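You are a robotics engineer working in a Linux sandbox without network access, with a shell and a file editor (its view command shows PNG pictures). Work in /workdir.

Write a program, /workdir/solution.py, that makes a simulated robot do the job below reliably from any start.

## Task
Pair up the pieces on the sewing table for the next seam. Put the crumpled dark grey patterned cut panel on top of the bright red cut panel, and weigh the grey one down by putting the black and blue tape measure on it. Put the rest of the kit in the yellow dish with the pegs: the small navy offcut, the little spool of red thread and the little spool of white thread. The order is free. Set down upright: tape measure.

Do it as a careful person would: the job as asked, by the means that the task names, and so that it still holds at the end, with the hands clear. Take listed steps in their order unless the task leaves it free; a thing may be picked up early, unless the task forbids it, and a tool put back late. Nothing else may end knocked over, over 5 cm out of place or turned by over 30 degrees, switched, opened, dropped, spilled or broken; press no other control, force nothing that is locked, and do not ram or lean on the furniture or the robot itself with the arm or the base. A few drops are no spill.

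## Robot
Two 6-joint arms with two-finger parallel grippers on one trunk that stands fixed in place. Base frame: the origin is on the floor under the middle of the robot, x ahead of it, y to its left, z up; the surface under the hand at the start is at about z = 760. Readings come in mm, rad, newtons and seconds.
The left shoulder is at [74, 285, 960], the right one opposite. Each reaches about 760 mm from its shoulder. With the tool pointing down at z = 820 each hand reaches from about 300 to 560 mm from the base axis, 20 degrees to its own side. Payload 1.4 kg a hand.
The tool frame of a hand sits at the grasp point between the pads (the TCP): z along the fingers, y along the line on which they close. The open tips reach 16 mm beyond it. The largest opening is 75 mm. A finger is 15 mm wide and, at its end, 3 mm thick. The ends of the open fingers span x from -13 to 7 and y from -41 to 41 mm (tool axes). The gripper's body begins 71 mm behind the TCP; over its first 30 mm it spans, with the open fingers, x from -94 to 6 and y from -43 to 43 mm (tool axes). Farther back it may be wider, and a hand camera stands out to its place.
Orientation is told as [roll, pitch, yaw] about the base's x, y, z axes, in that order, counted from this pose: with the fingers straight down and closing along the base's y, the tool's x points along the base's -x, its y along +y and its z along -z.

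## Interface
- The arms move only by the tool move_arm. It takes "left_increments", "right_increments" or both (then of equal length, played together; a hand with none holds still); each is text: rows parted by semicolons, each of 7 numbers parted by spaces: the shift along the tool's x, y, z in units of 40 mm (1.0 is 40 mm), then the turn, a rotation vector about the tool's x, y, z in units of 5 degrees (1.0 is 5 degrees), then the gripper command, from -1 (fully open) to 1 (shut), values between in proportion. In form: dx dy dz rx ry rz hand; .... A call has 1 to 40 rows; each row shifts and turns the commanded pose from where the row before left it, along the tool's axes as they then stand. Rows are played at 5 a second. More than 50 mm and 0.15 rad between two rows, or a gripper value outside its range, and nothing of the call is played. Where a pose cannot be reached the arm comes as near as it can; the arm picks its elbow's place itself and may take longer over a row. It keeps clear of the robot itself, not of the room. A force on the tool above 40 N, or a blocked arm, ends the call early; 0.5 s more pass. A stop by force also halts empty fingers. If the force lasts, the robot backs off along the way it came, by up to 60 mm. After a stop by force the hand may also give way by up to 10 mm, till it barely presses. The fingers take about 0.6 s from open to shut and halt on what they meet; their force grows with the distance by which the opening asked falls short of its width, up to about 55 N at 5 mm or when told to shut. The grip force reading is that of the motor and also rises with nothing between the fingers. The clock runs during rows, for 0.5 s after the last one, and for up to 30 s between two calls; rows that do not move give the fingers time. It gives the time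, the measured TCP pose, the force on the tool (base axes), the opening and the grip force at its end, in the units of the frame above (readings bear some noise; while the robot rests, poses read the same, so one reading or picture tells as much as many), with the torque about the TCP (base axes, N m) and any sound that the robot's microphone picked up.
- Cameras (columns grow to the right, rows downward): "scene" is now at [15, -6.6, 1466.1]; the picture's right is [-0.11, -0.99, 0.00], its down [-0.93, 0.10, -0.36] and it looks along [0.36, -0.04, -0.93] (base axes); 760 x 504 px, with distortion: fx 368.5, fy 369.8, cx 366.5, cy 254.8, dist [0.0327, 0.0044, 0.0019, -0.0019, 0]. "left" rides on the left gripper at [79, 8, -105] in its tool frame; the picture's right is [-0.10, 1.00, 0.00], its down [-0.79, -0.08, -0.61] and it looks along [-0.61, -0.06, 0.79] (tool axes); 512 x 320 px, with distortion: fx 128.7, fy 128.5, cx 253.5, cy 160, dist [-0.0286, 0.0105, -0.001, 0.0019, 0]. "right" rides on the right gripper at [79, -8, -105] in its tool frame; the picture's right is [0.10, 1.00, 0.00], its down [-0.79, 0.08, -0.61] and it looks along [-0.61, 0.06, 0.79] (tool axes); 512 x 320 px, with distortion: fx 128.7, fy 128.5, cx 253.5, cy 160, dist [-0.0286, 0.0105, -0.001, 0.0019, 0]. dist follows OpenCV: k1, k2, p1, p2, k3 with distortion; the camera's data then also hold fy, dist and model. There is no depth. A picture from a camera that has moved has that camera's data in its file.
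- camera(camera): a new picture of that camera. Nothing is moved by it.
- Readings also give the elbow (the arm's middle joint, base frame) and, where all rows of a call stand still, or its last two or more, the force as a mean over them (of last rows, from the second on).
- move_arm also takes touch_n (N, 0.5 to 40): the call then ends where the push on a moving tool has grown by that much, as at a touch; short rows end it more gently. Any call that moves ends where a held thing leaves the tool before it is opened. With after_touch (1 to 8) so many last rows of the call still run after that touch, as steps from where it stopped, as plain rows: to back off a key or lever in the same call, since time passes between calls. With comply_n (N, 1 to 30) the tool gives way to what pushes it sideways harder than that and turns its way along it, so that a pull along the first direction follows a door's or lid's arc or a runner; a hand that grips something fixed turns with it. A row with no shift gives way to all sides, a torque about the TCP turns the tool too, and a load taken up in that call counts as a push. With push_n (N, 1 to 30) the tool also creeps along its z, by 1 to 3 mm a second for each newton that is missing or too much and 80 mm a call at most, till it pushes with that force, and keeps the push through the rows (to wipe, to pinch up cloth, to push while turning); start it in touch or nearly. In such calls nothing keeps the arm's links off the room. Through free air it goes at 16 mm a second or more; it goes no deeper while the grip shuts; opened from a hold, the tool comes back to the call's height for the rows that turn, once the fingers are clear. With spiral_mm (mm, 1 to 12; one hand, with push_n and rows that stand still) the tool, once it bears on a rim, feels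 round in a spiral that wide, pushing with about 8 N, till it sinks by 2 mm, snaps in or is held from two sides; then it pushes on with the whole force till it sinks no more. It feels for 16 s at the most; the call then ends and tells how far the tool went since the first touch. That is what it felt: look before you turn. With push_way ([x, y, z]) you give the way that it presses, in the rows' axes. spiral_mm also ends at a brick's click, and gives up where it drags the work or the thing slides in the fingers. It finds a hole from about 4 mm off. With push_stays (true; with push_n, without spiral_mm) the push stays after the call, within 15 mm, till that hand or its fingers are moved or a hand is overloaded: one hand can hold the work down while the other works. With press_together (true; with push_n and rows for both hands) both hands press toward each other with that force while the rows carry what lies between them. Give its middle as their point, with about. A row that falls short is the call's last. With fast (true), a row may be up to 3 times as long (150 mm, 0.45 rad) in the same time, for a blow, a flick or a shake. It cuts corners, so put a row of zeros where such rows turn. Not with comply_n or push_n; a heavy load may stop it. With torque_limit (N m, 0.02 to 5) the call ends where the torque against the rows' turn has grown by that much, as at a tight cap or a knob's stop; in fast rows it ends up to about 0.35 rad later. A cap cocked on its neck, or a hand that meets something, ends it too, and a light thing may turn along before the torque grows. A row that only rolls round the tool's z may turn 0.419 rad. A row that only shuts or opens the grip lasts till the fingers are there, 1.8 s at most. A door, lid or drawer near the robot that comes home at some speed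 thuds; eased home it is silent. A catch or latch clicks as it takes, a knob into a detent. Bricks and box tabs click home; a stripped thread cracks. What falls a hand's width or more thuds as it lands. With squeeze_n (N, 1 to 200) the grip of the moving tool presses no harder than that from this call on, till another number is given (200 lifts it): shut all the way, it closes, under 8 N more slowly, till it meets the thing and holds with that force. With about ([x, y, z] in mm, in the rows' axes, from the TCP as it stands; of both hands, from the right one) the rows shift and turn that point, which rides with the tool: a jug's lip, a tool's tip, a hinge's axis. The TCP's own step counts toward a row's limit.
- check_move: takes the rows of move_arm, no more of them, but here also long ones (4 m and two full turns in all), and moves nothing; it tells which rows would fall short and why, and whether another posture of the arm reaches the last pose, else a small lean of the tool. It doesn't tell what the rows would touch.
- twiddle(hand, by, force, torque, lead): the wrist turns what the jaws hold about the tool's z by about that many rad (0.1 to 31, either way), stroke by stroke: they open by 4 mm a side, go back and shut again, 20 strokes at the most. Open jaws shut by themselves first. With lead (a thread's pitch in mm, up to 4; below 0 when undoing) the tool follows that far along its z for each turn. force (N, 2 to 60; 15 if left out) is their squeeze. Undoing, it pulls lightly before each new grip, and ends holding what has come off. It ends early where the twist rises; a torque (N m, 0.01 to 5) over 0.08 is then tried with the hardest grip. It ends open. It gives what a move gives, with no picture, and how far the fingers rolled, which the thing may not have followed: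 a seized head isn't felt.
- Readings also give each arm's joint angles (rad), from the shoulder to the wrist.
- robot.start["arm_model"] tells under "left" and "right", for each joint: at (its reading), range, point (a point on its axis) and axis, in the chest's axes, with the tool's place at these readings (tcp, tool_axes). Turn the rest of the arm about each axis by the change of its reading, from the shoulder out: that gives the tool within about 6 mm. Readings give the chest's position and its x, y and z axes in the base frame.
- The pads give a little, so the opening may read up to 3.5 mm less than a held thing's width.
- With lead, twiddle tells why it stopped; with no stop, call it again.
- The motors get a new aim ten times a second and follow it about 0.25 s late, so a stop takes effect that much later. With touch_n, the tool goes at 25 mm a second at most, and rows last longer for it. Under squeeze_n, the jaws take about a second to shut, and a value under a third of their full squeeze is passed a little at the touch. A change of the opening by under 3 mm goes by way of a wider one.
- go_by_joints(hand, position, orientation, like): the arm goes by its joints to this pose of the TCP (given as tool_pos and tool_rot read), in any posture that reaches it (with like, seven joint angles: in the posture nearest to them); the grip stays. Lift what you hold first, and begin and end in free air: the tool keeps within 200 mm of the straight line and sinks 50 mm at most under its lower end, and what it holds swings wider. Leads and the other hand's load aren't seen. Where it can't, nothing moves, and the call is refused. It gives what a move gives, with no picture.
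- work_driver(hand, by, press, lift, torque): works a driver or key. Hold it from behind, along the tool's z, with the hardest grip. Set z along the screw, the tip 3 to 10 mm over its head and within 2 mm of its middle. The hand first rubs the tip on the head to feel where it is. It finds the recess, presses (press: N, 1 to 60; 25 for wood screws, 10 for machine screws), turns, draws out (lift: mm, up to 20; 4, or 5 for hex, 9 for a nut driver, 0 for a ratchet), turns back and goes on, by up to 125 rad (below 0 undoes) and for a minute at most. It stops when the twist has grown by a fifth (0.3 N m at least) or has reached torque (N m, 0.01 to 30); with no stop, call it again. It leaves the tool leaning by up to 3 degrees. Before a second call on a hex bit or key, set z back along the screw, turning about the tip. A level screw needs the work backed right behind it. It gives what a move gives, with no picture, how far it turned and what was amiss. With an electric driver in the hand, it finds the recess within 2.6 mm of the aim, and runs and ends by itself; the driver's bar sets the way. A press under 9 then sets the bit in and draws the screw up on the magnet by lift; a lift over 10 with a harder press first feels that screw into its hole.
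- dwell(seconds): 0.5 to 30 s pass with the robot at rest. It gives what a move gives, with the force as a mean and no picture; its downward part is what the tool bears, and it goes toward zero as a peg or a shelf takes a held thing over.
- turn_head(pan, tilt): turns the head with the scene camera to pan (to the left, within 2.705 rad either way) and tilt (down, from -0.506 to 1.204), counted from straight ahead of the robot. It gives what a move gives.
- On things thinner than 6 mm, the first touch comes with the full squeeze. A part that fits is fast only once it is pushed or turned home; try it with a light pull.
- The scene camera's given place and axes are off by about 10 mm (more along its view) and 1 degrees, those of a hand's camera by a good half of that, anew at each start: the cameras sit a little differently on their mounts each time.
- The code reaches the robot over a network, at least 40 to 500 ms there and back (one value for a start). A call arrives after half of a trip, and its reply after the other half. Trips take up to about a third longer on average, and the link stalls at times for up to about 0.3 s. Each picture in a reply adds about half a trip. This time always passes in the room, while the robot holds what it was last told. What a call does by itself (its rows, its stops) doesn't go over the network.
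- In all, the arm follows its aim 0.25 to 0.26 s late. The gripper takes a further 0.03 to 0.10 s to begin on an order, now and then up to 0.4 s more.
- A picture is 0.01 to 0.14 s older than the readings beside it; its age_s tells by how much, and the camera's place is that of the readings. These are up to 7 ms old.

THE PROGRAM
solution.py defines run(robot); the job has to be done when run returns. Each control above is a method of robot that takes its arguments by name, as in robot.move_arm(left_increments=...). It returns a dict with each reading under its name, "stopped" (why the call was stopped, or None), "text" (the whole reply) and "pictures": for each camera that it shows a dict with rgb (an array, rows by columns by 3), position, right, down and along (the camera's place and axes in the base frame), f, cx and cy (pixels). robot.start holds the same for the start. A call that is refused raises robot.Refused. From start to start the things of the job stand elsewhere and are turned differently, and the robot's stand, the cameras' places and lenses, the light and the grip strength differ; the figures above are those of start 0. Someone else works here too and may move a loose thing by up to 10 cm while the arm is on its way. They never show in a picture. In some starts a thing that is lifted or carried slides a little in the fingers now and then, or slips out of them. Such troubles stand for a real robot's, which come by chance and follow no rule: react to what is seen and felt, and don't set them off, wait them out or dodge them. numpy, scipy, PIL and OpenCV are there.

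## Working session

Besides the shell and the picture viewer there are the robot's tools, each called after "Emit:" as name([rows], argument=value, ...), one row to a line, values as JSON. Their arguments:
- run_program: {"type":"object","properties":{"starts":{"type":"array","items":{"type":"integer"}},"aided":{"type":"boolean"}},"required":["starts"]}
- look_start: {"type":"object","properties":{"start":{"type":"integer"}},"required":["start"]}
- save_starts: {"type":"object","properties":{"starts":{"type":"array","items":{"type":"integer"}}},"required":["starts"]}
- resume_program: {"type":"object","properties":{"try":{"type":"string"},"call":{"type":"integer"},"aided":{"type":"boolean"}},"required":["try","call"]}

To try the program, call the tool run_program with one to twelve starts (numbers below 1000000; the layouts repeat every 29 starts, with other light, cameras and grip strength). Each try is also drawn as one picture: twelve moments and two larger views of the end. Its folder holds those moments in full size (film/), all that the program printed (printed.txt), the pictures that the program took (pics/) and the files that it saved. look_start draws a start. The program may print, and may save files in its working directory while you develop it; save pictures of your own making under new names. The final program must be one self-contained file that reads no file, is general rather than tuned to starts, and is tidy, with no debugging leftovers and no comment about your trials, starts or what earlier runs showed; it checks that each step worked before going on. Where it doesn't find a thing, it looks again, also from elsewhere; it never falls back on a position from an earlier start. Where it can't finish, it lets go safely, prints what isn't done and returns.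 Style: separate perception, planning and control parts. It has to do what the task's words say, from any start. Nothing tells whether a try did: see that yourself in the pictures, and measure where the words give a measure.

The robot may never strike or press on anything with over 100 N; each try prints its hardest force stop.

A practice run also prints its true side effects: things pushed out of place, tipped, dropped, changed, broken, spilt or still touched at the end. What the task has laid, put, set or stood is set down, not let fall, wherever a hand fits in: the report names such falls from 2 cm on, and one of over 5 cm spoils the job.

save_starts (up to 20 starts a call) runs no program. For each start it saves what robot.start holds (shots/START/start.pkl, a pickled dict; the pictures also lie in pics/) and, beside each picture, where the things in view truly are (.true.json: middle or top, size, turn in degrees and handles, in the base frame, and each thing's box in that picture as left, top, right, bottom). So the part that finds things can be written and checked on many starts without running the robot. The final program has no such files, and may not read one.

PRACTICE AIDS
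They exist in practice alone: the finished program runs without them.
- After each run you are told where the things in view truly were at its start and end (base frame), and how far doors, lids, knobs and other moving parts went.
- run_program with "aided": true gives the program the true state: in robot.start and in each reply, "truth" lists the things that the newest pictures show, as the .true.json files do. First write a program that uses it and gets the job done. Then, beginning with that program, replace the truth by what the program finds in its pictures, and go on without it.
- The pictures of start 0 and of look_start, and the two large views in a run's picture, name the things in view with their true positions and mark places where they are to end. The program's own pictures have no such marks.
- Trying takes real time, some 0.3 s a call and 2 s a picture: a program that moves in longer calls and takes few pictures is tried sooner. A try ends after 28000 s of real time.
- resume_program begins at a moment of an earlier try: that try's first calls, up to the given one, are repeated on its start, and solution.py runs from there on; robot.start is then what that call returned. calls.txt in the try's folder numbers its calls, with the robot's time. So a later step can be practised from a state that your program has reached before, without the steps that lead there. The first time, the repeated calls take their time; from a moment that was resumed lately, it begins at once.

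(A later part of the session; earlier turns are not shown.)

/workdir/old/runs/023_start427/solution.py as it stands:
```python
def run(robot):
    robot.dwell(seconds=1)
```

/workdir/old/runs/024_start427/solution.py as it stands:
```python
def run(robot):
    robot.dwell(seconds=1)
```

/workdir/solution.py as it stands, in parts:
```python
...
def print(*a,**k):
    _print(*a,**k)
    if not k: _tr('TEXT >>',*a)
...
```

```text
truly, at the start (base frame, mm): grey cut panel middle [532.0, 231.0, 769.0], its own corners [[455.0, 282.0, 760.0], [450.0, 180.0, 760.0], [603.0, 184.0, 760.0], [615.0, 265.0, 761.0]], 59% lying open; red cut panel middle [282.0, 130.0, 770.0], its own corners [[197.0, 183.0, 760.0], [213.0, 7.0, 760.0], [373.0, 79.0, 761.0], [366.0, 212.0, 760.0]], 55% lying open; tape measure middle [250.0, -283.0, 793.0], turned 98.0 degrees; navy offcut middle [240.0, -93.0, 762.0], its own corners [[202.0, -64.0, 760.0], [208.0, -123.0, 762.0], [277.0, -123.0, 760.0], [271.0, -65.0, 767.0]], 100% lying open; peg dish middle [285.0, -415.0, 772.0], turned -90.0 degrees; thread spool middle [416.0, -512.0, 781.0], turned -46.0 degrees; thread spool middle [403.0, -426.0, 781.0], turned 155.0 degrees; clothes peg middle [259.0, -415.0, 769.0], turned -90.0 degrees; clothes peg middle [285.0, -415.0, 769.0], turned -90.0 degrees; clothes peg middle [311.0, -415.0, 769.0], turned -90.0 degrees; middle needle tension knob middle [558.0, -375.0, 979.0], turned to 90.0 degrees (shut 0.0, open 180.0); left needle tension knob middle [558.0, -353.0, 1031.0], turned to 90.0 degrees (shut 0.0, open 180.0); right needle tension knob middle [564.0, -395.0, 936.0], turned to 90.0 degrees (shut 0.0, open 180.0); spreader tension knob middle [563.0, -408.0, 889.0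], turned to 90.0 degrees (shut 0.0, open 180.0); looper tension knob middle [554.0, -415.0, 851.0], turned to 90.0 degrees (shut 0.0, open 180.0); looper cover door middle [576.0, -296.0, 812.0], turned to -0.0 degrees (shut 0.0, open 80.0)
truly, at the end (base frame, mm): grey cut panel middle [283.0, 145.0, 773.0], its own corners [[283.0, 224.0, 771.0], [241.0, 180.0, 772.0], [285.0, 82.0, 775.0], [347.0, 94.0, 786.0]], 37% lying open; red cut panel middle [280.0, 140.0, 766.0], its own corners [[195.0, 180.0, 760.0], [215.0, 22.0, 760.0], [377.0, 93.0, 769.0], [365.0, 208.0, 760.0]], 53% lying open; tape measure middle [287.0, 151.0, 797.0], turned -123.0 degrees; navy offcut middle [287.0, -431.0, 774.0], its own corners [[315.0, -393.0, 774.0], [256.0, -400.0, 776.0], [259.0, -467.0, 767.0], [318.0, -463.0, 774.0]], 100% lying open; peg dish middle [285.0, -415.0, 772.0], turned -90.0 degrees; thread spool middle [275.0, -394.0, 796.0], turned -83.0 degrees; thread spool middle [296.0, -442.0, 796.0], turned 123.0 degrees; clothes peg middle [260.0, -416.0, 769.0], turned -90.0 degrees; clothes peg middle [286.0, -415.0, 769.0], turned -90.0 degrees; clothes peg middle [313.0, -414.0, 769.0], turned -90.0 degrees; motor switch middle [155.0, -632.0, 670.0], turned to -0.0 degrees (shut 0.0, open 44.0)
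truly, parts that move: middle needle tension knob turns from 0 (shut) to 180 (open) degrees: 90 at the start, 90 to 90 on the way, 90 at the end; left needle tension knob turns from 0 (shut) to 180 (open) degrees: 90 at the start, 90 to 90 on the way, 90 at the end; right needle tension knob turns from 0 (shut) to 180 (open) degrees: 90 at the start, 90 to 90 on the way, 90 at the end; spreader tension knob turns from 0 (shut) to 180 (open) degrees: 90 at the start, 90 to 90 on the way, 90 at the end; looper tension knob turns from 0 (shut) to 180 (open) degrees: 90 at the start, 90 to 90 on the way, 90 at the end; looper cover door turns from 0 (shut) to 80 (open) degrees: -0 at the start, -0 to -0 on the way, -0 at the end; motor switch turns from 0 (shut) to 44 (open) degrees: -0 at the start, -0 to -0 on the way, -0 at the end; lamp switch turns from 0 (shut) to 44 (open) degrees: 44 at the start, 44 to 44 on the way, 44 at the end
real 592

start 2009: the program ran to its end; ended at 204 s after 120 calls; force stops 0; side effects: none; picture: runs/036_start2009/film.png
truly, at the start (base frame, mm): grey cut panel middle [582.0, 181.0, 769.0], its own corners [[505.0, 232.0, 760.0], [500.0, 130.0, 760.0], [653.0, 134.0, 760.0], [665.0, 215.0, 761.0]], 59% lying open; red cut panel middle [332.0, 80.0, 770.0], its own corners [[247.0, 133.0, 760.0], [263.0, -43.0, 760.0], [423.0, 29.0, 761.0], [416.0, 162.0, 760.0]], 55% lying open; tape measure middle [481.0, -357.0, 793.0], turned 93.0 degrees; navy offcut middle [290.0, -143.0, 762.0], its own corners [[252.0, -114.0, 760.0], [258.0, -173.0, 762.0], [327.0, -173.0, 760.0], [321.0, -115.0, 767.0]], 100% lying open; peg dish middle [335.0, -436.0, 772.0], turned -90.0 degrees; thread spool middle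 [484.0, -445.0, 781.0], turned 176.0 degrees; thread spool middle [457.0, -541.0, 781.0], turned -80.0 degrees; clothes peg middle [309.0, -436.0, 769.0], turned -90.0 degrees; clothes peg middle [335.0, -436.0, 769.0], turned -90.0 degrees; clothes peg middle [361.0, -436.0, 769.0], turned -90.0 degrees; left needle tension knob middle [608.0, -403.0, 1031.0], turned to 90.0 degrees (shut 0.0, open 180.0); middle needle tension knob middle [608.0, -425.0, 979.0], turned to 90.0 degrees (shut 0.0, open 180.0); right needle tension knob middle [614.0, -445.0, 936.0], turned to 90.0 degrees (shut 0.0, open 180.0); spreader tension knob middle [613.0, -458.0, 889.0], turned to 90.0 degrees (shut 0.0, open 180.0); looper tension knob middle [604.0, -465.0, 851.0], turned to 90.0 degrees (shut 0.0, open 180.0); phone middle [605.0, -224.0, 818.0], turned 90.0 degrees
truly, at the end (base frame, mm): grey cut panel middle [322.0, 94.0, 773.0], its own corners [[281.0, 165.0, 778.0], [240.0, 86.0, 780.0], [329.0, 33.0, 778.0], [396.0, 86.0, 775.0]], 46% lying open; red cut panel middle [331.0, 85.0, 767.0], its own corners [[245.0, 131.0, 760.0], [263.0, -38.0, 761.0], [430.0, 24.0, 760.0], [416.0, 161.0, 760.0]], 57% lying open; tape measure middle [324.0, 105.0, 797.0], turned -124.0 degrees; navy offcut middle [330.0, -430.0, 775.0], its own corners [[289.0, -405.0, 773.0], [301.0, -463.0, 776.0], [370.0, -455.0, 775.0], [358.0, -397.0, 777.0]], 100% lying open; peg dish middle [334.0, -436.0, 772.0], turned -90.0 degrees; thread spool middle [321.0, -415.0, 796.0], turned 147.0 degrees; thread spool middle [354.0, -455.0, 796.0], turned -102.0 degrees; clothes peg middle [308.0, -436.0, 769.0], turned -90.0 degrees; clothes peg middle [335.0, -436.0, 769.0], turned -90.0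 degrees; clothes peg middle [361.0, -435.0, 769.0], turned -90.0 degrees; motor switch middle [205.0, -682.0, 670.0], turned to -0.0 degrees (shut 0.0, open 44.0); lamp switch middle [205.0, -738.0, 680.0], turned to 44.0 degrees (shut 0.0, open 44.0)
truly, parts that move: left needle tension knob turns from 0 (shut) to 180 (open) degrees: 90 at the start, 90 to 90 on the way, 90 at the end; middle needle tension knob turns from 0 (shut) to 180 (open) degrees: 90 at the start, 90 to 90 on the way, 90 at the end; right needle tension knob turns from 0 (shut) to 180 (open) degrees: 90 at the start, 90 to 90 on the way, 90 at the end; spreader tension knob turns from 0 (shut) to 180 (open) degrees: 90 at the start, 90 to 90 on the way, 90 at the end; looper tension knob turns from 0 (shut) to 180 (open) degrees: 90 at the start, 90 to 90 on the way, 90 at the end; looper cover door turns from 0 (shut) to 80 (open) degrees: -0 at the start, -0 to -0 on the way, -0 at the end; motor switch turns from 0 (shut) to 44 (open) degrees: -0 at the start, -0 to -0 on the way, -0 at the end; lamp switch turns from 0 (shut) to 44 (open) degrees: 44 at the start, 44 to 44 on the way, 44 at the end
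real 601

start 2011: the program ran to its end; ended at 218 s after 123 calls; force stops 0; side effects: none; picture: runs/036_start2011/film.png
truly, at the start (base frame, mm): grey cut panel middle [682.0, 181.0, 769.0], its own corners [[605.0, 232.0, 760.0], [600.0, 130.0, 760.0], [753.0, 134.0, 760.0], [765.0, 215.0, 761.0]], 59% lying open; red cut panel middle [432.0, 80.0, 770.0], its own corners [[347.0, 133.0, 760.0], [363.0, -43.0, 760.0], [523.0, 29.0, 761.0], [516.0, 162.0, 760.0]], 55% lying open; tape measure middle [501.0, -161.0, 793.0], turned -15.0 degrees; navy offcut middle [390.0, -143.0, 762.0], its own corners [[352.0, -114.0, 760.0], [358.0, -173.0, 762.0], [427.0, -173.0, 760.0], [421.0, -115.0, 767.0]], 100% lying open; peg dish middle [435.0, -263.0, 772.0], turned -90.0 degrees; thread spool middle [595.0, -155.0, 781.0], turned -116.0 degrees; thread spool middle [589.0, -464.0, 781.0], turned 124.0 degrees; clothes peg middle [409.0, -263.0, 769.0], turned -90.0 degrees; clothes peg middle [435.0, -263.0, 769.0], turned -90.0 degrees; clothes peg middle [461.0, -263.0, 769.0], turned -90.0 degrees; left needle tension knob middle [708.0, -403.0, 1031.0], turned to 90.0 degrees (shut 0.0, open 180.0); phone middle [705.0, -224.0, 818.0], turned 90.0 degrees; middle needle tension knob middle [708.0, -425.0, 979.0], turned to 90.0 degrees (shut 0.0, open 180.0)
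truly, at the end (base frame, mm): grey cut panel middle [429.0, 114.0, 773.0], its own corners [[360.0, 160.0, 772.0], [339.0, 111.0, 770.0], [475.0, 51.0, 795.0], [507.0, 123.0, 765.0]], 54% lying open; red cut panel middle [429.0, 84.0, 766.0], its own corners [[344.0, 134.0, 760.0], [362.0, -44.0, 761.0], [528.0, 21.0, 760.0], [514.0, 161.0, 760.0]], 58% lying open; tape measure middle [461.0, 105.0, 796.0], turned 46.0 degrees; navy offcut middle [425.0, -280.0, 775.0], its own corners [[388.0, -249.0, 777.0], [392.0, -308.0, 774.0], [461.0, -310.0, 775.0], [457.0, -251.0, 778.0]], 100% lying open; peg dish middle [435.0, -263.0, 772.0], turned -90.0 degrees; thread spool middle [419.0, -243.0, 796.0], turned -118.0 degrees; thread spool middle [443.0, -272.0, 796.0], turned 100.0 degrees; motor switch middle [305.0, -682.0, 670.0], turned to -0.0 degrees (shut 0.0, open 44.0); lamp switch middle [305.0, -738.0, 680.0], turned to 44.0 degrees (shut 0.0, open 44.0); clothes peg middle [409.0, -265.0, 769.0], turned -90.0 degrees; clothes peg middle [435.0, -263.0, 769.0], turned -90.0 degrees
truly, parts that move: left needle tension knob turns from 0 (shut) to 180 (open) degrees: 90 at the start, 90 to 90 on the way, 90 at the end; middle needle tension knob turns from 0 (shut) to 180 (open) degrees: 90 at the start, 90 to 90 on the way, 90 at the end; motor switch turns from 0 (shut) to 44 (open) degrees: -0 at the start, -0 to -0 on the way, -0 at the end; lamp switch turns from 0 (shut) to 44 (open) degrees: 44 at the start, 44 to 44 on the way, 44 at the end; looper cover door turns from 0 (shut) to 80 (open) degrees: -0 at the start, -0 to -0 on the way, -0 at the end; needle bar slides from 0 (shut) to 18 (open) mm: 0 at the start, 0 to 0 on the way, 0 at the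 end; presser foot slides from 0 (shut) to 8 (open) mm: -0 at the start, -0 to -0 on the way, -0 at the end; looper tension knob turns from 0 (shut) to 180 (open) degrees: 90 at the start, 90 to 90 on the way, 90 at the end
real 620

start 2013: the program ran to its end; ended at 294 s after 146 calls; force stops 0; side effects: none; picture: runs/036_start2013/film.png
truly, at the start (base frame, mm): grey cut panel middle [532.0, 181.0, 769.0], its own corners [[455.0, 232.0, 760.0], [450.0, 130.0, 760.0], [603.0, 134.0, 760.0], [615.0, 215.0, 761.0]], 59% lying open; red cut panel middle [282.0, 80.0, 770.0], its own corners [[197.0, 133.0, 760.0], [213.0, -43.0, 760.0], [373.0, 29.0, 761.0], [366.0, 162.0, 760.0]], 55% lying open; tape measure middle [413.0, -151.0, 793.0], turned 176.0 degrees; navy offcut middle [240.0, -143.0, 762.0], its own corners [[202.0, -114.0, 760.0], [208.0, -173.0, 762.0], [277.0, -173.0, 760.0], [271.0, -115.0, 767.0]], 100% lying open; peg dish middle [285.0, -354.0, 772.0], turned -90.0 degrees; thread spool middle [316.0, -210.0, 781.0], turned -54.0 degrees; thread spool middle [437.0, -424.0, 781.0], turned -32.0 degrees; clothes peg middle [311.0, -354.0, 769.0], turned -90.0 degrees; clothes peg middle [285.0, -354.0, 769.0], turned -90.0 degrees; clothes peg middle [259.0, -354.0, 769.0], turned -90.0 degrees; left needle tension knob middle [558.0, -403.0, 1031.0], turned to 90.0 degrees (shut 0.0, open 180.0); middle needle tension knob middle [558.0, -425.0, 979.0], turned to 90.0 degrees (shut 0.0, open 180.0); right needle tension knob middle [564.0, -445.0, 936.0], turned to 90.0 degrees (shut 0.0, open 180.0); spreader tension knob middle [563.0, -458.0, 889.0], turned to 90.0 degrees (shut 0.0, open 180.0); phone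 middle [555.0, -224.0, 818.0], turned 90.0 degrees; looper tension knob middle [554.0, -465.0, 851.0], turned to 90.0 degrees (shut 0.0, open 180.0)
truly, at the end (base frame, mm): grey cut panel middle [284.0, 105.0, 774.0], its own corners [[274.0, 168.0, 770.0], [245.0, 149.0, 774.0], [297.0, 51.0, 765.0], [336.0, 73.0, 774.0]], 26% lying open; red cut panel middle [284.0, 82.0, 766.0], its own corners [[199.0, 115.0, 760.0], [210.0, -35.0, 761.0], [382.0, 10.0, 760.0], [362.0, 145.0, 761.0]], 58% lying open; tape measure middle [289.0, 122.0, 797.0], turned -120.0 degrees; navy offcut middle [283.0, -373.0, 772.0], its own corners [[307.0, -336.0, 777.0], [251.0, -346.0, 775.0], [266.0, -411.0, 765.0], [305.0, -404.0, 765.0]], 90% lying open; peg dish middle [285.0, -354.0, 772.0], turned -90.0 degrees; thread spool middle [270.0, -332.0, 796.0], turned -163.0 degrees; thread spool middle [283.0, -365.0, 784.0], turned -88.0 degrees; clothes peg middle [259.0, -354.0, 769.0], turned -90.0 degrees; clothes peg middle [284.0, -355.0, 769.0], turned -92.0 degrees; motor switch middle [155.0, -682.0, 670.0], turned to -0.0 degrees (shut 0.0, open 44.0); clothes peg middle [312.0, -354.0, 769.0], turned -89.0 degrees
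truly, parts that move: left needle tension knob turns from 0 (shut) to 180 (open) degrees: 90 at the start, 90 to 90 on the way, 90 at the end; middle needle tension knob turns from 0 (shut) to 180 (open) degrees: 90 at the start, 90 to 90 on the way, 90 at the end; right needle tension knob turns from 0 (shut) to 180 (open) degrees: 90 at the start, 90 to 90 on the way, 90 at the end; spreader tension knob turns from 0 (shut) to 180 (open) degrees: 90 at the start, 90 to 90 on the way, 90 at the end; looper tension knob turns from 0 (shut) to 180 (open) degrees: 90 at the start, 90 to 90 on the way, 90 at the end; looper cover door turns from 0 (shut) to 80 (open) degrees: -0 at the start, -0 to -0 on the way, -0 at the end; needle bar slides from 0 (shut) to 18 (open) mm: 0 at the start, 0 to 0 on the way, 0 at the end; motor switch turns from 0 (shut) to 44 (open) degrees: -0 at the start, -0 to -0 on the way, -0 at the end
real 820

start 2015: the program ran to its end; ended at 217 s after 118 calls; force stops 0; side effects: none; picture: runs/036_start2015/film.png
truly, at the start (base frame, mm): grey cut panel middle [582.0, 181.0, 769.0], its own corners [[505.0, 232.0, 760.0], [500.0, 130.0, 760.0], [653.0, 134.0, 760.0], [665.0, 215.0, 761.0]], 59% lying open; red cut panel middle [332.0, 80.0, 770.0], its own corners [[247.0, 133.0, 760.0], [263.0, -43.0, 760.0], [423.0, 29.0, 761.0], [416.0, 162.0, 760.0]], 55% lying open; tape measure middle [432.0, -185.0, 793.0], turned -132.0 degrees; navy offcut middle [290.0, -143.0, 762.0], its own corners [[252.0, -114.0, 760.0], [258.0, -173.0, 762.0], [327.0, -173.0, 760.0], [321.0, -115.0, 767.0]], 100% lying open; peg dish middle [335.0, -362.0, 772.0], turned -90.0 degrees; thread spool middle [479.0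, -368.0, 781.0], turned -168.0 degrees; thread spool middle [447.0, -503.0, 781.0], turned -75.0 degrees; clothes peg middle [335.0, -362.0, 769.0], turned -90.0 degrees; clothes peg middle [309.0, -362.0, 769.0], turned -90.0 degrees; clothes peg middle [361.0, -362.0, 769.0], turned -90.0 degrees; left needle tension knob middle [608.0, -403.0, 1031.0], turned to 90.0 degrees (shut 0.0, open 180.0); middle needle tension knob middle [608.0, -425.0, 979.0], turned to 90.0 degrees (shut 0.0, open 180.0); right needle tension knob middle [614.0, -445.0, 936.0], turned to 90.0 degrees (shut 0.0, open 180.0); spreader tension knob middle [613.0, -458.0, 889.0], turned to 90.0 degrees (shut 0.0, open 180.0); phone middle [605.0, -224.0, 818.0], turned 90.0 degrees; looper tension knob middle [604.0, -465.0, 851.0], turned to 90.0 degrees (shut 0.0, open 180.0)
truly, at the end (base frame, mm): grey cut panel middle [328.0, 104.0, 775.0], its own corners [[281.0, 170.0, 781.0], [280.0, 80.0, 785.0], [350.0, 49.0, 790.0], [409.0, 105.0, 789.0]], 40% lying open; red cut panel middle [331.0, 89.0, 767.0], its own corners [[245.0, 130.0, 761.0], [252.0, -19.0, 761.0], [423.0, 29.0, 760.0], [417.0, 160.0, 760.0]], 52% lying open; tape measure middle [337.0, 99.0, 797.0], turned -125.0 degrees; navy offcut middle [334.0, -358.0, 775.0], its own corners [[291.0, -339.0, 772.0], [310.0, -395.0, 777.0], [377.0, -378.0, 774.0], [358.0, -322.0, 776.0]], 100% lying open; peg dish middle [335.0, -362.0, 772.0], turned -90.0 degrees; thread spool middle [322.0, -339.0, 796.0], turned 159.0 degrees; thread spool middle [346.0, -380.0, 796.0], turned -97.0 degrees; clothes peg middle [309.0, -362.0, 769.0], turned -90.0 degrees; clothes peg middle [335.0, -362.0, 769.0], turned -90.0 degrees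; motor switch middle [205.0, -682.0, 670.0], turned to -0.0 degrees (shut 0.0, open 44.0); clothes peg middle [361.0, -362.0, 769.0], turned -90.0 degrees; lamp switch middle [205.0, -738.0, 680.0], turned to 44.0 degrees (shut 0.0, open 44.0)
truly, parts that move: left needle tension knob turns from 0 (shut) to 180 (open) degrees: 90 at the start, 90 to 90 on the way, 90 at the end; middle needle tension knob turns from 0 (shut) to 180 (open) degrees: 90 at the start, 90 to 90 on the way, 90 at the end; right needle tension knob turns from 0 (shut) to 180 (open) degrees: 90 at the start, 90 to 90 on the way, 90 at the end; spreader tension knob turns from 0 (shut) to 180 (open) degrees: 90 at the start, 90 to 90 on the way, 90 at the end; looper tension knob turns from 0 (shut) to 180 (open) degrees: 90 at the start, 90 to 90 on the way, 90 at the end; looper cover door turns from 0 (shut) to 80 (open) degrees: -0 at the start, -0 to -0 on the way, -0 at the end; lamp switch turns from 0 (shut) to 44 (open) degrees: 44 at the start, 44 to 44 on the way, 44 at the end; motor switch turns from 0 (shut) to 44 (open) degrees: -0 at the start, -0 to -0 on the way, -0 at the end
real 593

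start 2017: the program ran to its end; ended at 210 s after 125 calls; force stops 0; side effects: none; picture: runs/036_start2017/film.png
truly, at the start (base frame, mm): grey cut panel middle [682.0, 181.0, 769.0], its own corners [[605.0, 232.0, 760.0], [600.0, 130.0, 760.0], [753.0, 134.0, 760.0], [765.0, 215.0, 761.0]], 59% lying open; red cut panel middle [432.0, 80.0, 770.0], its own corners [[347.0, 133.0, 760.0], [363.0, -43.0, 760.0], [523.0, 29.0, 761.0], [516.0, 162.0, 760.0]], 55% lying open; tape measure middle [501.0, -232.0, 793.0], turned 119.0 degrees; navy offcut middle [390.0, -143.0, 762.0], its own corners [[352.0, -114.0, 760.0], [358.0, -173.0, 762.0], [427.0, -173.0, 760.0], [421.0, -115.0, 767.0]], 100% lying open; peg dish middle [435.0, -357.0, 772.0], turned -90.0 degrees; thread spool middle [595.0, -259.0, 781.0], turned 101.0 degrees; thread spool middle [431.0, -456.0, 781.0], turned 76.0 degrees; clothes peg middle [409.0, -357.0, 769.0], turned -90.0 degrees; clothes peg middle [435.0, -357.0, 769.0], turned -90.0 degrees; clothes peg middle [461.0, -357.0, 769.0], turned -90.0 degrees; left needle tension knob middle [708.0, -403.0, 1031.0], turned to 90.0 degrees (shut 0.0, open 180.0); phone middle [705.0, -224.0, 818.0], turned 90.0 degrees; middle needle tension knob middle [708.0, -425.0, 979.0], turned to 90.0 degrees (shut 0.0, open 180.0)
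truly, at the end (base frame, mm): grey cut panel middle [415.0, 91.0, 773.0], its own corners [[377.0, 130.0, 774.0], [347.0, 79.0, 769.0], [442.0, 34.0, 779.0], [482.0, 94.0, 805.0]], 42% lying open; red cut panel middle [432.0, 83.0, 767.0], its own corners [[346.0, 136.0, 760.0], [367.0, -47.0, 760.0], [526.0, 32.0, 762.0], [520.0, 157.0, 760.0]], 59% lying open; tape measure middle [425.0, 82.0, 797.0], turned -135.0 degrees; navy offcut middle [431.0, -350.0, 775.0], its own corners [[389.0, -329.0, 770.0], [406.0, -385.0, 776.0], [474.0, -371.0, 775.0], [456.0, -315.0, 782.0]], 100% lying open; peg dish middle [435.0, -357.0, 772.0], turned -90.0 degrees; thread spool middle [442.0, -342.0, 796.0], turned 100.0 degrees; thread spool middle [425.0, -371.0, 796.0], turned 51.0 degrees; clothes peg middle [409.0, -357.0, 769.0], turned -90.0 degrees; motor switch middle [305.0, -682.0, 670.0], turned to -0.0 degrees (shut 0.0, open 44.0); clothes peg middle [435.0, -357.0, 769.0], turned -90.0 degrees; lamp switch middle [305.0, -738.0, 680.0], turned to 44.0 degrees (shut 0.0, open 44.0); clothes peg middle [461.0, -357.0, 769.0], turned -90.0 degrees
truly, parts that move: left needle tension knob turns from 0 (shut) to 180 (open) degrees: 90 at the start, 90 to 90 on the way, 90 at the end; middle needle tension knob turns from 0 (shut) to 180 (open) degrees: 90 at the start, 90 to 90 on the way, 90 at the end; motor switch turns from 0 (shut) to 44 (open) degrees: -0 at the start, -0 to -0 on the way, -0 at the end; lamp switch turns from 0 (shut) to 44 (open) degrees: 44 at the start, 44 to 44 on the way, 44 at the end; looper cover door turns from 0 (shut) to 80 (open) degrees: -0 at the start, -0 to -0 on the way, -0 at the end; needle bar slides from 0 (shut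) to 18 (open) mm: 0 at the start, 0 to 0 on the way, 0 at the end; presser foot slides from 0 (shut) to 8 (open) mm: -0 at the start, -0 to -0 on the way, -0 at the end; looper tension knob turns from 0 (shut) to 180 (open) degrees: 90 at the start, 90 to 90 on the way, 90 at the end
real 562

start 2019: the program ran to its end; ended at 211 s after 120 calls; force stops 0; side effects: none; picture: runs/036_start2019/film.png
truly, at the start (base frame, mm): grey cut panel middle [582.0, 181.0, 769.0], its own corners [[505.0, 232.0, 760.0], [500.0, 130.0, 760.0], [653.0, 134.0, 760.0], [665.0, 215.0, 761.0]], 59% lying open; red cut panel middle [332.0, 80.0, 770.0], its own corners [[247.0, 133.0, 760.0], [263.0, -43.0, 760.0], [423.0, 29.0, 761.0], [416.0, 162.0, 760.0]], 55% lying open; tape measure middle [385.0, -205.0, 793.0], turned 63.0 degrees; navy offcut middle [290.0, -143.0, 762.0], its own corners [[252.0, -114.0, 760.0], [258.0, -173.0, 762.0], [327.0, -173.0, 760.0], [321.0, -115.0, 767.0]], 100% lying open; peg dish middle [335.0, -337.0, 772.0], turned -90.0 degrees; thread spool middle [458.0, -324.0, 781.0], turned -64.0 degrees; thread spool middle [483.0, -436.0, 781.0], turned 105.0 degrees; clothes peg middle [309.0, -337.0, 769.0], turned -90.0 degrees; clothes peg middle [335.0, -337.0, 769.0], turned -90.0 degrees; clothes peg middle [361.0, -337.0, 769.0], turned -90.0 degrees; left needle tension knob middle [608.0, -403.0, 1031.0], turned to 90.0 degrees (shut 0.0, open 180.0); middle needle tension knob middle [608.0, -425.0, 979.0], turned to 90.0 degrees (shut 0.0, open 180.0); phone middle [605.0, -224.0, 818.0], turned 90.0 degrees; right needle tension knob middle [614.0, -445.0, 936.0], turned to 90.0 degrees (shut 0.0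, open 180.0); spreader tension knob middle [613.0, -458.0, 889.0], turned to 90.0 degrees (shut 0.0, open 180.0); folded steel cover middle [593.0, -328.0, 764.0], turned -90.0 degrees
truly, at the end (base frame, mm): grey cut panel middle [337.0, 88.0, 772.0], its own corners [[325.0, 136.0, 783.0], [309.0, 166.0, 771.0], [376.0, 37.0, 767.0], [410.0, 55.0, 776.0]], 39% lying open; red cut panel middle [334.0, 83.0, 767.0], its own corners [[247.0, 133.0, 760.0], [277.0, -39.0, 760.0], [434.0, 36.0, 762.0], [416.0, 162.0, 760.0]], 55% lying open; tape measure middle [345.0, 77.0, 797.0], turned 57.0 degrees; navy offcut middle [333.0, -352.0, 775.0], its own corners [[365.0, -316.0, 775.0], [305.0, -318.0, 774.0], [303.0, -387.0, 779.0], [361.0, -386.0, 774.0]], 100% lying open; peg dish middle [335.0, -337.0, 772.0], turned -90.0 degrees; thread spool middle [321.0, -319.0, 796.0], turned -103.0 degrees; thread spool middle [346.0, -355.0, 796.0], turned 66.0 degrees; clothes peg middle [309.0, -337.0, 769.0], turned -90.0 degrees; motor switch middle [205.0, -682.0, 670.0], turned to -0.0 degrees (shut 0.0, open 44.0); clothes peg middle [335.0, -337.0, 769.0], turned -90.0 degrees; lamp switch middle [205.0, -738.0, 680.0], turned to 44.0 degrees (shut 0.0, open 44.0); clothes peg middle [361.0, -337.0, 769.0], turned -90.0 degrees
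truly, parts that move: left needle tension knob turns from 0 (shut) to 180 (open) degrees: 90 at the start, 90 to 90 on the way, 90 at the end; middle needle tension knob turns from 0 (shut) to 180 (open) degrees: 90 at the start, 90 to 90 on the way, 90 at the end; right needle tension knob turns from 0 (shut) to 180 (open) degrees: 90 at the start, 90 to 90 on the way, 90 at the end; spreader tension knob turns from 0 (shut) to 180 (open) degrees: 90 at the start, 90 to 90 on the way, 90 at the end; looper cover door turns from 0 (shut) to 80 (open) degrees: -0 at the start, -0 to -0 on the way, -0 at the end; oil filler lid turns from 0 (shut) to 110 (open) degrees: -0 at the start, -0 to -0 on the way, -0 at the end; needle bar slides from 0 (shut) to 18 (open) mm: 0 at the start, 0 to 0 on the way, 0 at the end; motor switch turns from 0 (shut) to 44 (open) degrees: -0 at the start, -0 to -0 on the way, -0 at the end
real 537

start 2021: the program ran to its end; ended at 222 s after 118 calls; force stops 0; side effects: none; picture: runs/036_start2021/film.png
truly, at the start (base frame, mm): grey cut panel middle [632.0, 181.0, 769.0], its own corners [[555.0, 232.0, 760.0], [550.0, 130.0, 760.0], [703.0, 134.0, 760.0], [715.0, 215.0, 761.0]], 59% lying open; red cut panel middle [382.0, 80.0, 770.0], its own corners [[297.0, 133.0, 760.0], [313.0, -43.0, 760.0], [473.0, 29.0, 761.0], [466.0, 162.0, 760.0]], 55% lying open; tape measure middle [493.0, -183.0, 793.0], turned 33.0 degrees; navy offcut middle [340.0, -143.0, 762.0], its own corners [[302.0, -114.0, 760.0], [308.0, -173.0, 762.0], [377.0, -173.0, 760.0], [371.0, -115.0, 767.0]], 100% lying open; peg dish middle [385.0, -310.0, 772.0], turned -90.0 degrees; thread spool middle [535.0, -384.0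, 781.0], turned -30.0 degrees; thread spool middle [458.0, -429.0, 781.0], turned 48.0 degrees; clothes peg middle [359.0, -310.0, 769.0], turned -90.0 degrees; clothes peg middle [385.0, -310.0, 769.0], turned -90.0 degrees; clothes peg middle [411.0, -310.0, 769.0], turned -90.0 degrees; phone middle [655.0, -224.0, 818.0], turned 90.0 degrees; left needle tension knob middle [658.0, -403.0, 1031.0], turned to 90.0 degrees (shut 0.0, open 180.0); middle needle tension knob middle [658.0, -425.0, 979.0], turned to 90.0 degrees (shut 0.0, open 180.0); right needle tension knob middle [664.0, -445.0, 936.0], turned to 90.0 degrees (shut 0.0, open 180.0); folded steel cover middle [643.0, -328.0, 764.0], turned -90.0 degrees; looper cover door middle [676.0, -346.0, 812.0], turned to -0.0 degrees (shut 0.0, open 80.0)
truly, at the end (base frame, mm): grey cut panel middle [375.0, 102.0, 772.0], its own corners [[312.0, 135.0, 780.0], [321.0, 96.0, 764.0], [392.0, 55.0, 776.0], [440.0, 81.0, 768.0]], 31% lying open; red cut panel middle [379.0, 85.0, 766.0], its own corners [[295.0, 131.0, 760.0], [305.0, -33.0, 761.0], [474.0, 22.0, 760.0], [465.0, 161.0, 760.0]], 56% lying open; tape measure middle [381.0, 89.0, 798.0], turned 38.0 degrees; navy offcut middle [383.0, -307.0, 775.0], its own corners [[339.0, -288.0, 774.0], [358.0, -344.0, 776.0], [426.0, -326.0, 774.0], [406.0, -270.0, 776.0]], 100% lying open; peg dish middle [385.0, -310.0, 772.0], turned -90.0 degrees; thread spool middle [368.0, -294.0, 796.0], turned -27.0 degrees; thread spool middle [395.0, -332.0, 796.0], turned 30.0 degrees; motor switch middle [255.0, -682.0, 670.0], turned to -0.0 degrees (shut 0.0, open 44.0); clothes peg middle [359.0, -310.0, 769.0], turned -90.0 degrees; lamp switch middle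 [255.0, -738.0, 680.0], turned to 44.0 degrees (shut 0.0, open 44.0); clothes peg middle [385.0, -310.0, 769.0], turned -90.0 degrees; clothes peg middle [411.0, -310.0, 769.0], turned -90.0 degrees
truly, parts that move: left needle tension knob turns from 0 (shut) to 180 (open) degrees: 90 at the start, 90 to 90 on the way, 90 at the end; middle needle tension knob turns from 0 (shut) to 180 (open) degrees: 90 at the start, 90 to 90 on the way, 90 at the end; right needle tension knob turns from 0 (shut) to 180 (open) degrees: 90 at the start, 90 to 90 on the way, 90 at the end; looper cover door turns from 0 (shut) to 80 (open) degrees: -0 at the start, -0 to -0 on the way, -0 at the end; oil filler lid turns from 0 (shut) to 110 (open) degrees: -0 at the start, -0 to -0 on the way, -0 at the end; motor switch turns from 0 (shut) to 44 (open) degrees: -0 at the start, -0 to -0 on the way, -0 at the end; lamp switch turns from 0 (shut) to 44 (open) degrees: 44 at the start, 44 to 44 on the way, 44 at the end; needle bar slides from 0 (shut) to 18 (open) mm: 0 at the start, 0 to 0 on the way, 0 at the end
real 595

start 2023: the program ran to its end; ended at 218 s after 120 calls; force stops 0; side effects: none; picture: runs/036_start2023/film.png
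truly, at the start (base frame, mm): grey cut panel middle [582.0, 181.0, 769.0], its own corners [[505.0, 232.0, 760.0], [500.0, 130.0, 760.0], [653.0, 134.0, 760.0], [665.0, 215.0, 761.0]], 59% lying open; red cut panel middle [332.0, 80.0, 770.0], its own corners [[247.0, 133.0, 760.0], [263.0, -43.0, 760.0], [423.0, 29.0, 761.0], [416.0, 162.0, 760.0]], 55% lying open; tape measure middle [498.0, -148.0, 793.0], turned 131.0 degrees; navy offcut middle [290.0, -143.0, 762.0], its own corners [[252.0, -114.0, 760.0], [258.0, -173.0, 762.0], [327.0, -173.0, 760.0], [321.0, -115.0, 767.0]], 100% lying open; peg dish middle [297.0, -280.0, 772.0], turned -90.0 degrees; thread spool middle [496.0, -296.0, 781.0], turned 126.0 degrees; thread spool middle [423.0, -289.0, 781.0], turned -69.0 degrees; clothes peg middle [323.0, -280.0, 769.0], turned -90.0 degrees; clothes peg middle [297.0, -280.0, 769.0], turned -90.0 degrees; clothes peg middle [271.0, -280.0, 769.0], turned -90.0 degrees; phone middle [605.0, -224.0, 818.0], turned 90.0 degrees; left needle tension knob middle [608.0, -403.0, 1031.0], turned to 90.0 degrees (shut 0.0, open 180.0); middle needle tension knob middle [608.0, -425.0, 979.0], turned to 90.0 degrees (shut 0.0, open 180.0); folded steel cover middle [593.0, -328.0, 764.0], turned -90.0 degrees; looper cover door middle [626.0, -346.0, 812.0], turned to -0.0 degrees (shut 0.0, open 80.0); right needle tension knob middle [614.0, -445.0, 936.0], turned to 90.0 degrees (shut 0.0, open 180.0)
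truly, at the end (base frame, mm): grey cut panel middle [343.0, 70.0, 772.0], its own corners [[311.0, 138.0, 779.0], [287.0, 74.0, 809.0], [367.0, 7.0, 768.0], [425.0, 71.0, 768.0]], 44% lying open; red cut panel middle [342.0, 74.0, 767.0], its own corners [[249.0, 131.0, 760.0], [278.0, -50.0, 760.0], [444.0, 14.0, 766.0], [419.0, 161.0, 760.0]], 59% lying open; tape measure middle [332.0, 68.0, 796.0], turned 121.0 degrees; navy offcut middle [300.0, -288.0, 774.0], its own corners [[328.0, -250.0, 774.0], [273.0, -257.0, 765.0], [272.0, -322.0, 786.0], [330.0, -320.0, 778.0]], 100% lying open; peg dish middle [297.0, -280.0, 772.0], turned -90.0 degrees; thread spool middle [270.0, -268.0, 787.0], turned -159.0 degrees; thread spool middle [308.0, -302.0, 796.0], turned -121.0 degrees; motor switch middle [205.0, -682.0, 670.0], turned to -0.0 degrees (shut 0.0, open 44.0); clothes peg middle [267.0, -280.0, 769.0], turned -87.0 degrees; lamp switch middle [205.0, -738.0, 680.0], turned to 44.0 degrees (shut 0.0, open 44.0); clothes peg middle [297.0, -280.0, 769.0], turned -90.0 degrees; clothes peg middle [323.0, -280.0, 769.0], turned -90.0 degrees
truly, parts that move: left needle tension knob turns from 0 (shut) to 180 (open) degrees: 90 at the start, 90 to 90 on the way, 90 at the end; middle needle tension knob turns from 0 (shut) to 180 (open) degrees: 90 at the start, 90 to 90 on the way, 90 at the end; looper cover door turns from 0 (shut) to 80 (open) degrees: -0 at the start, -0 to -0 on the way, -0 at the end; right needle tension knob turns from 0 (shut) to 180 (open) degrees: 90 at the start, 90 to 90 on the way, 90 at the end; lamp switch turns from 0 (shut) to 44 (open) degrees: 44 at the start, 44 to 44 on the way, 44 at the end; motor switch turns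 from 0 (shut) to 44 (open) degrees: -0 at the start, -0 to -0 on the way, -0 at the end; needle bar slides from 0 (shut) to 18 (open) mm: 0 at the start, 0 to 0 on the way, 0 at the end; presser foot slides from 0 (shut) to 8 (open) mm: -0 at the start, -0 to -0 on the way, -0 at the end
real 597
```

```bash
cd /workdir; cat dev/t_top2.py; OMP_NUM_THREADS=1 python -m dev.t_top2 '036*'; grep -E 'STEP|TEXT|SURVEY' runs/036_start2013/trace.txt | tail -4 | cut -c1-420
```

```text
# head views: after the drape, after the tape, dish at the end
from dev.t2 import *
W=int(sys.argv[2]) if sys.argv[2:] else 190
rows=[[],[],[]]
for r in sorted(glob.glob('runs/'+sys.argv[1])):
    L=load(r);st=steps(r);V=pics(L,['scene']);i0=[s[0] for s in st if s[1]=='tape measure'][0]
    a=[v for v in V if v[0]<=i0][-1];b=V[-1];P=S.Picture(V[0][2]);F=S.find_all(P,S.Table(S.find_seam(P),{}))
    for row,v,c,h in zip(rows,(a,b,b),(F[S.RED].centre,F[S.RED].centre,F[S.DISH].centre),(125,125,85)):
        im=cv2.resize(top(v[2],782,(c[0]+h,c[0]-h),(c[1]+h,c[1]-h),1.),(W,W));cv2.putText(im,r[14:],(2,184),0,.5,(255,255,255));row.append(im)
cv2.imwrite('view/a.png',np.vstack([np.hstack(r) for r in rows]))
122 SURVEY [-19.1  -2.3   0. ] red panel [291.5  81.4 777. ] y13 q1.00 201x188; dish [ 277.3 -352.8  772.5] y90 q0.58; tape measure [295.4 131.7 792.5] y240 q0.53; red spool [ 268.6 -332.2  795.5] y0 q1.15; white spool [ 436.  -431.   781.5] y0 q1.04; navy offcut [ 285.5 -369.4  763. ] y72 q1.00 54x52; grey panel [292.7 117.7 788. ] y119 q1.00 135x55
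122 STEP white spool Plan r [ 431. -429.  788.  -19.   25.    0.] [ 286. -369.  802.  -60.   25.    0.] c8 
146 SURVEY [-15.9   2.    0. ] red panel [294.6  85.7 777. ] y13 q1.00 201x188; dish [ 280.8 -348.5  772.5] y90 q0.60; tape measure [298.3 136.1 792.5] y240 q0.52; red spool [ 266.5 -325.   795.5] y0 q0.90; white spool [ 282.1 -347.4  795.5] y0 q0.67; navy offcut [ 289.1 -365.1  763. ] y72 q1.00 54x52; grey panel [295.9 122.  788. ] y119 q1.00 135x55
146 TEXT >> real 820
```

View /workdir/view/a.png

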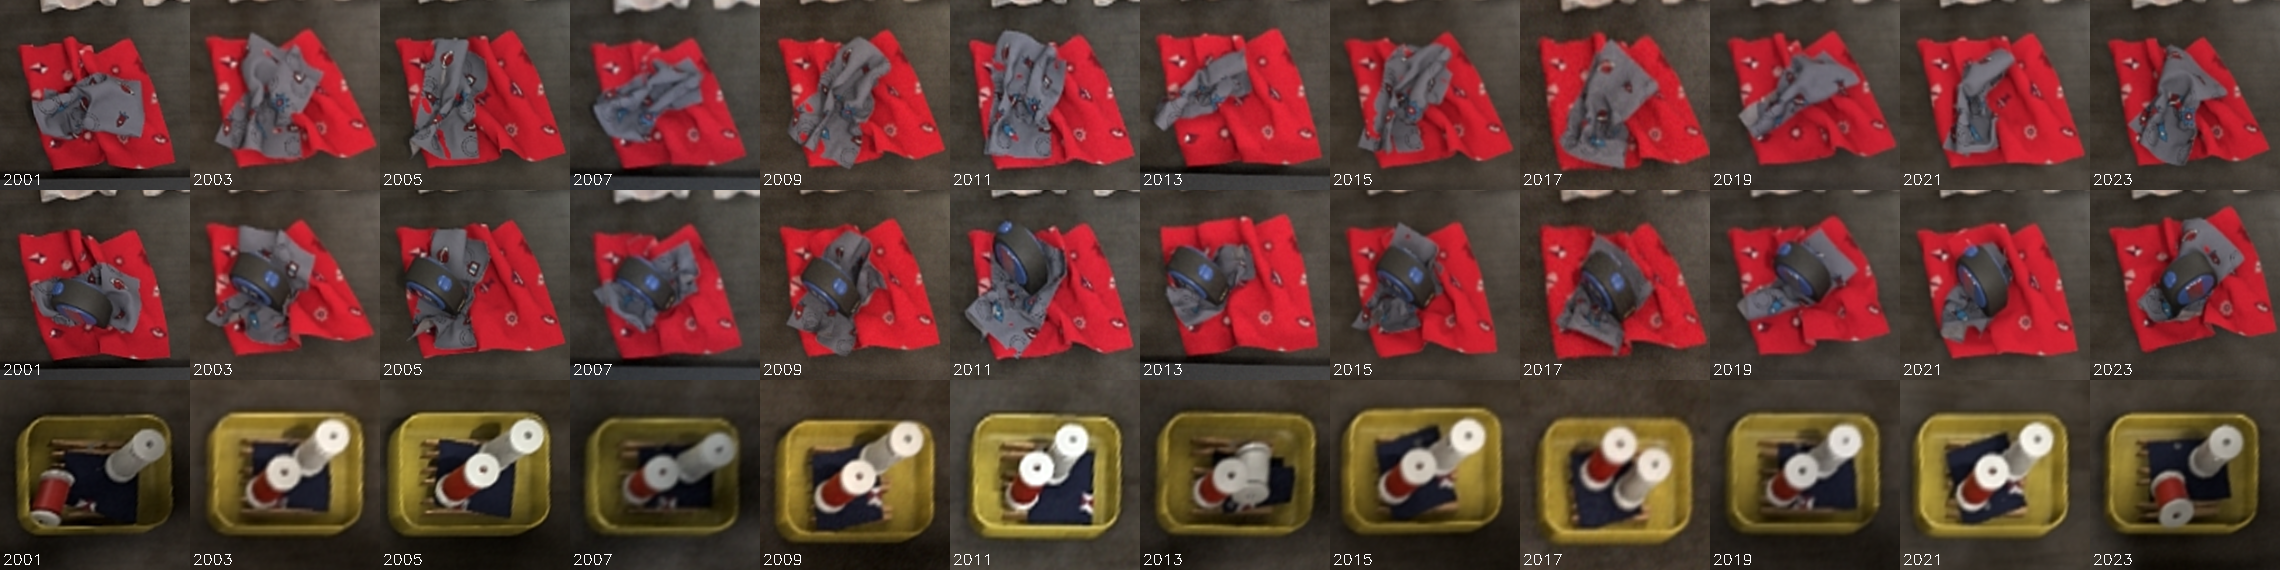

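```bash
cd /workdir && grep -E 'STEP|TEXT|SIGHT' runs/036_start2013/trace.txt | cut -c1-130; grep SURVEY runs/036_start2013/trace.txt | sed -n 3,5p | tr ';' '\n' | grep -E 'grey|tape'
```

```text
6 STEP navy offcut Plan r [ 259. -135.  776.   90.    0.    0.] [ 297. -351.  799.    0.    0.    0.] c3 
8 SIGHT navy offcut [ 236.6 -146.3  763. ] y180 q1.00 70x56
10 SIGHT navy offcut [ 237.5 -146.4  763. ] y180 q1.00 70x56
21 SIGHT dish [ 279.6 -352.1  773.6] y89 q0.85
28 STEP grey panel Plan l [494. 189. 776.   0.  40.   0.] [269. 116. 795. -60.   5.   0.] c5 
30 SIGHT grey panel [544.  173.9 773. ] y177 q1.00 180x88
32 SIGHT grey panel [547.8 166.3 773. ] y170 q1.00 202x90
45 STEP tape measure Plan r [ 415. -157.  792.  -10.   20.    0.] [292. 114. 796.  60.  20.   0.] c3 
47 SIGHT tape measure [ 409.4 -149.1  794.3] y173 q0.67
49 SIGHT tape measure [ 410.  -149.2  793.4] y175 q0.66
74 STEP tape measure Plan r [304. 146. 792.  62.  15.   0.] [289. 117. 796.  60.  15.   0.] c2 
76 SIGHT tape measure [297.7 132.4 802.1] y241 q0.69
78 SIGHT tape measure [298.5 132.5 804.2] y240 q0.66
100 STEP red spool Plan r [ 304. -218.  788.   39.   10.    0.] [ 258. -339.  802.  -75.   10.    0.] c2 
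102 SIGHT red spool [ 311.7 -209.   779.3] y0 q1.06
104 SIGHT red spool [ 312.7 -208.3  778.7] y0 q1.07
111 SIGHT dish [ 281.8 -349.7  772.7] y87 q0.64
122 STEP white spool Plan r [ 431. -429.  788.  -19.   25.    0.] [ 286. -369.  802.  -60.   25.    0.] c8 
124 SIGHT white spool [ 438.7 -420.4  777.4] y0 q1.01
126 SIGHT white spool [ 438.1 -420.5  778.1] y0 q1.03
133 SIGHT dish [ 282.3 -349.5  773.4] y90 q0.78
146 TEXT >> real 820
 tape measure [ 415.1 -156.5  792.5] y170 q0.48
 grey panel [291.9 113.8 788. ] y119 q1.00 135x55
 tape measure [303.7 145.5 792.5] y242 q0.53
 grey panel [289.1 117.5 788. ] y119 q1.00 135x55
 tape measure [288.6 125.1 792.5] y240 q0.52
 grey panel [286.1 110.9 788. ] y119 q1.00 135x55
```

```bash
cd /workdir && cat build.sh && ./build.sh final && wc solution.py && awk 'length>112' solution.py | head; grep -n -i -E 'open\(|pickle|truth|debug|TODO|imwrite|start [0-9]' solution.py | head -20; python -c "import ast;ast.parse(open('/workdir/solution.py').read());print('ok')"
```

```text
#!/bin/sh
# ./build.sh -> practice build with logging; ./build.sh final -> final file
cd /workdir; if [ "$1" = final ]; then cat src/[a-e]_*.py > solution.py; else cat src/[a-e]_*.py $1 dev/log.py > solution.py; fi; python -c "import solution"
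 1811 10268 83643 solution.py
ok
```

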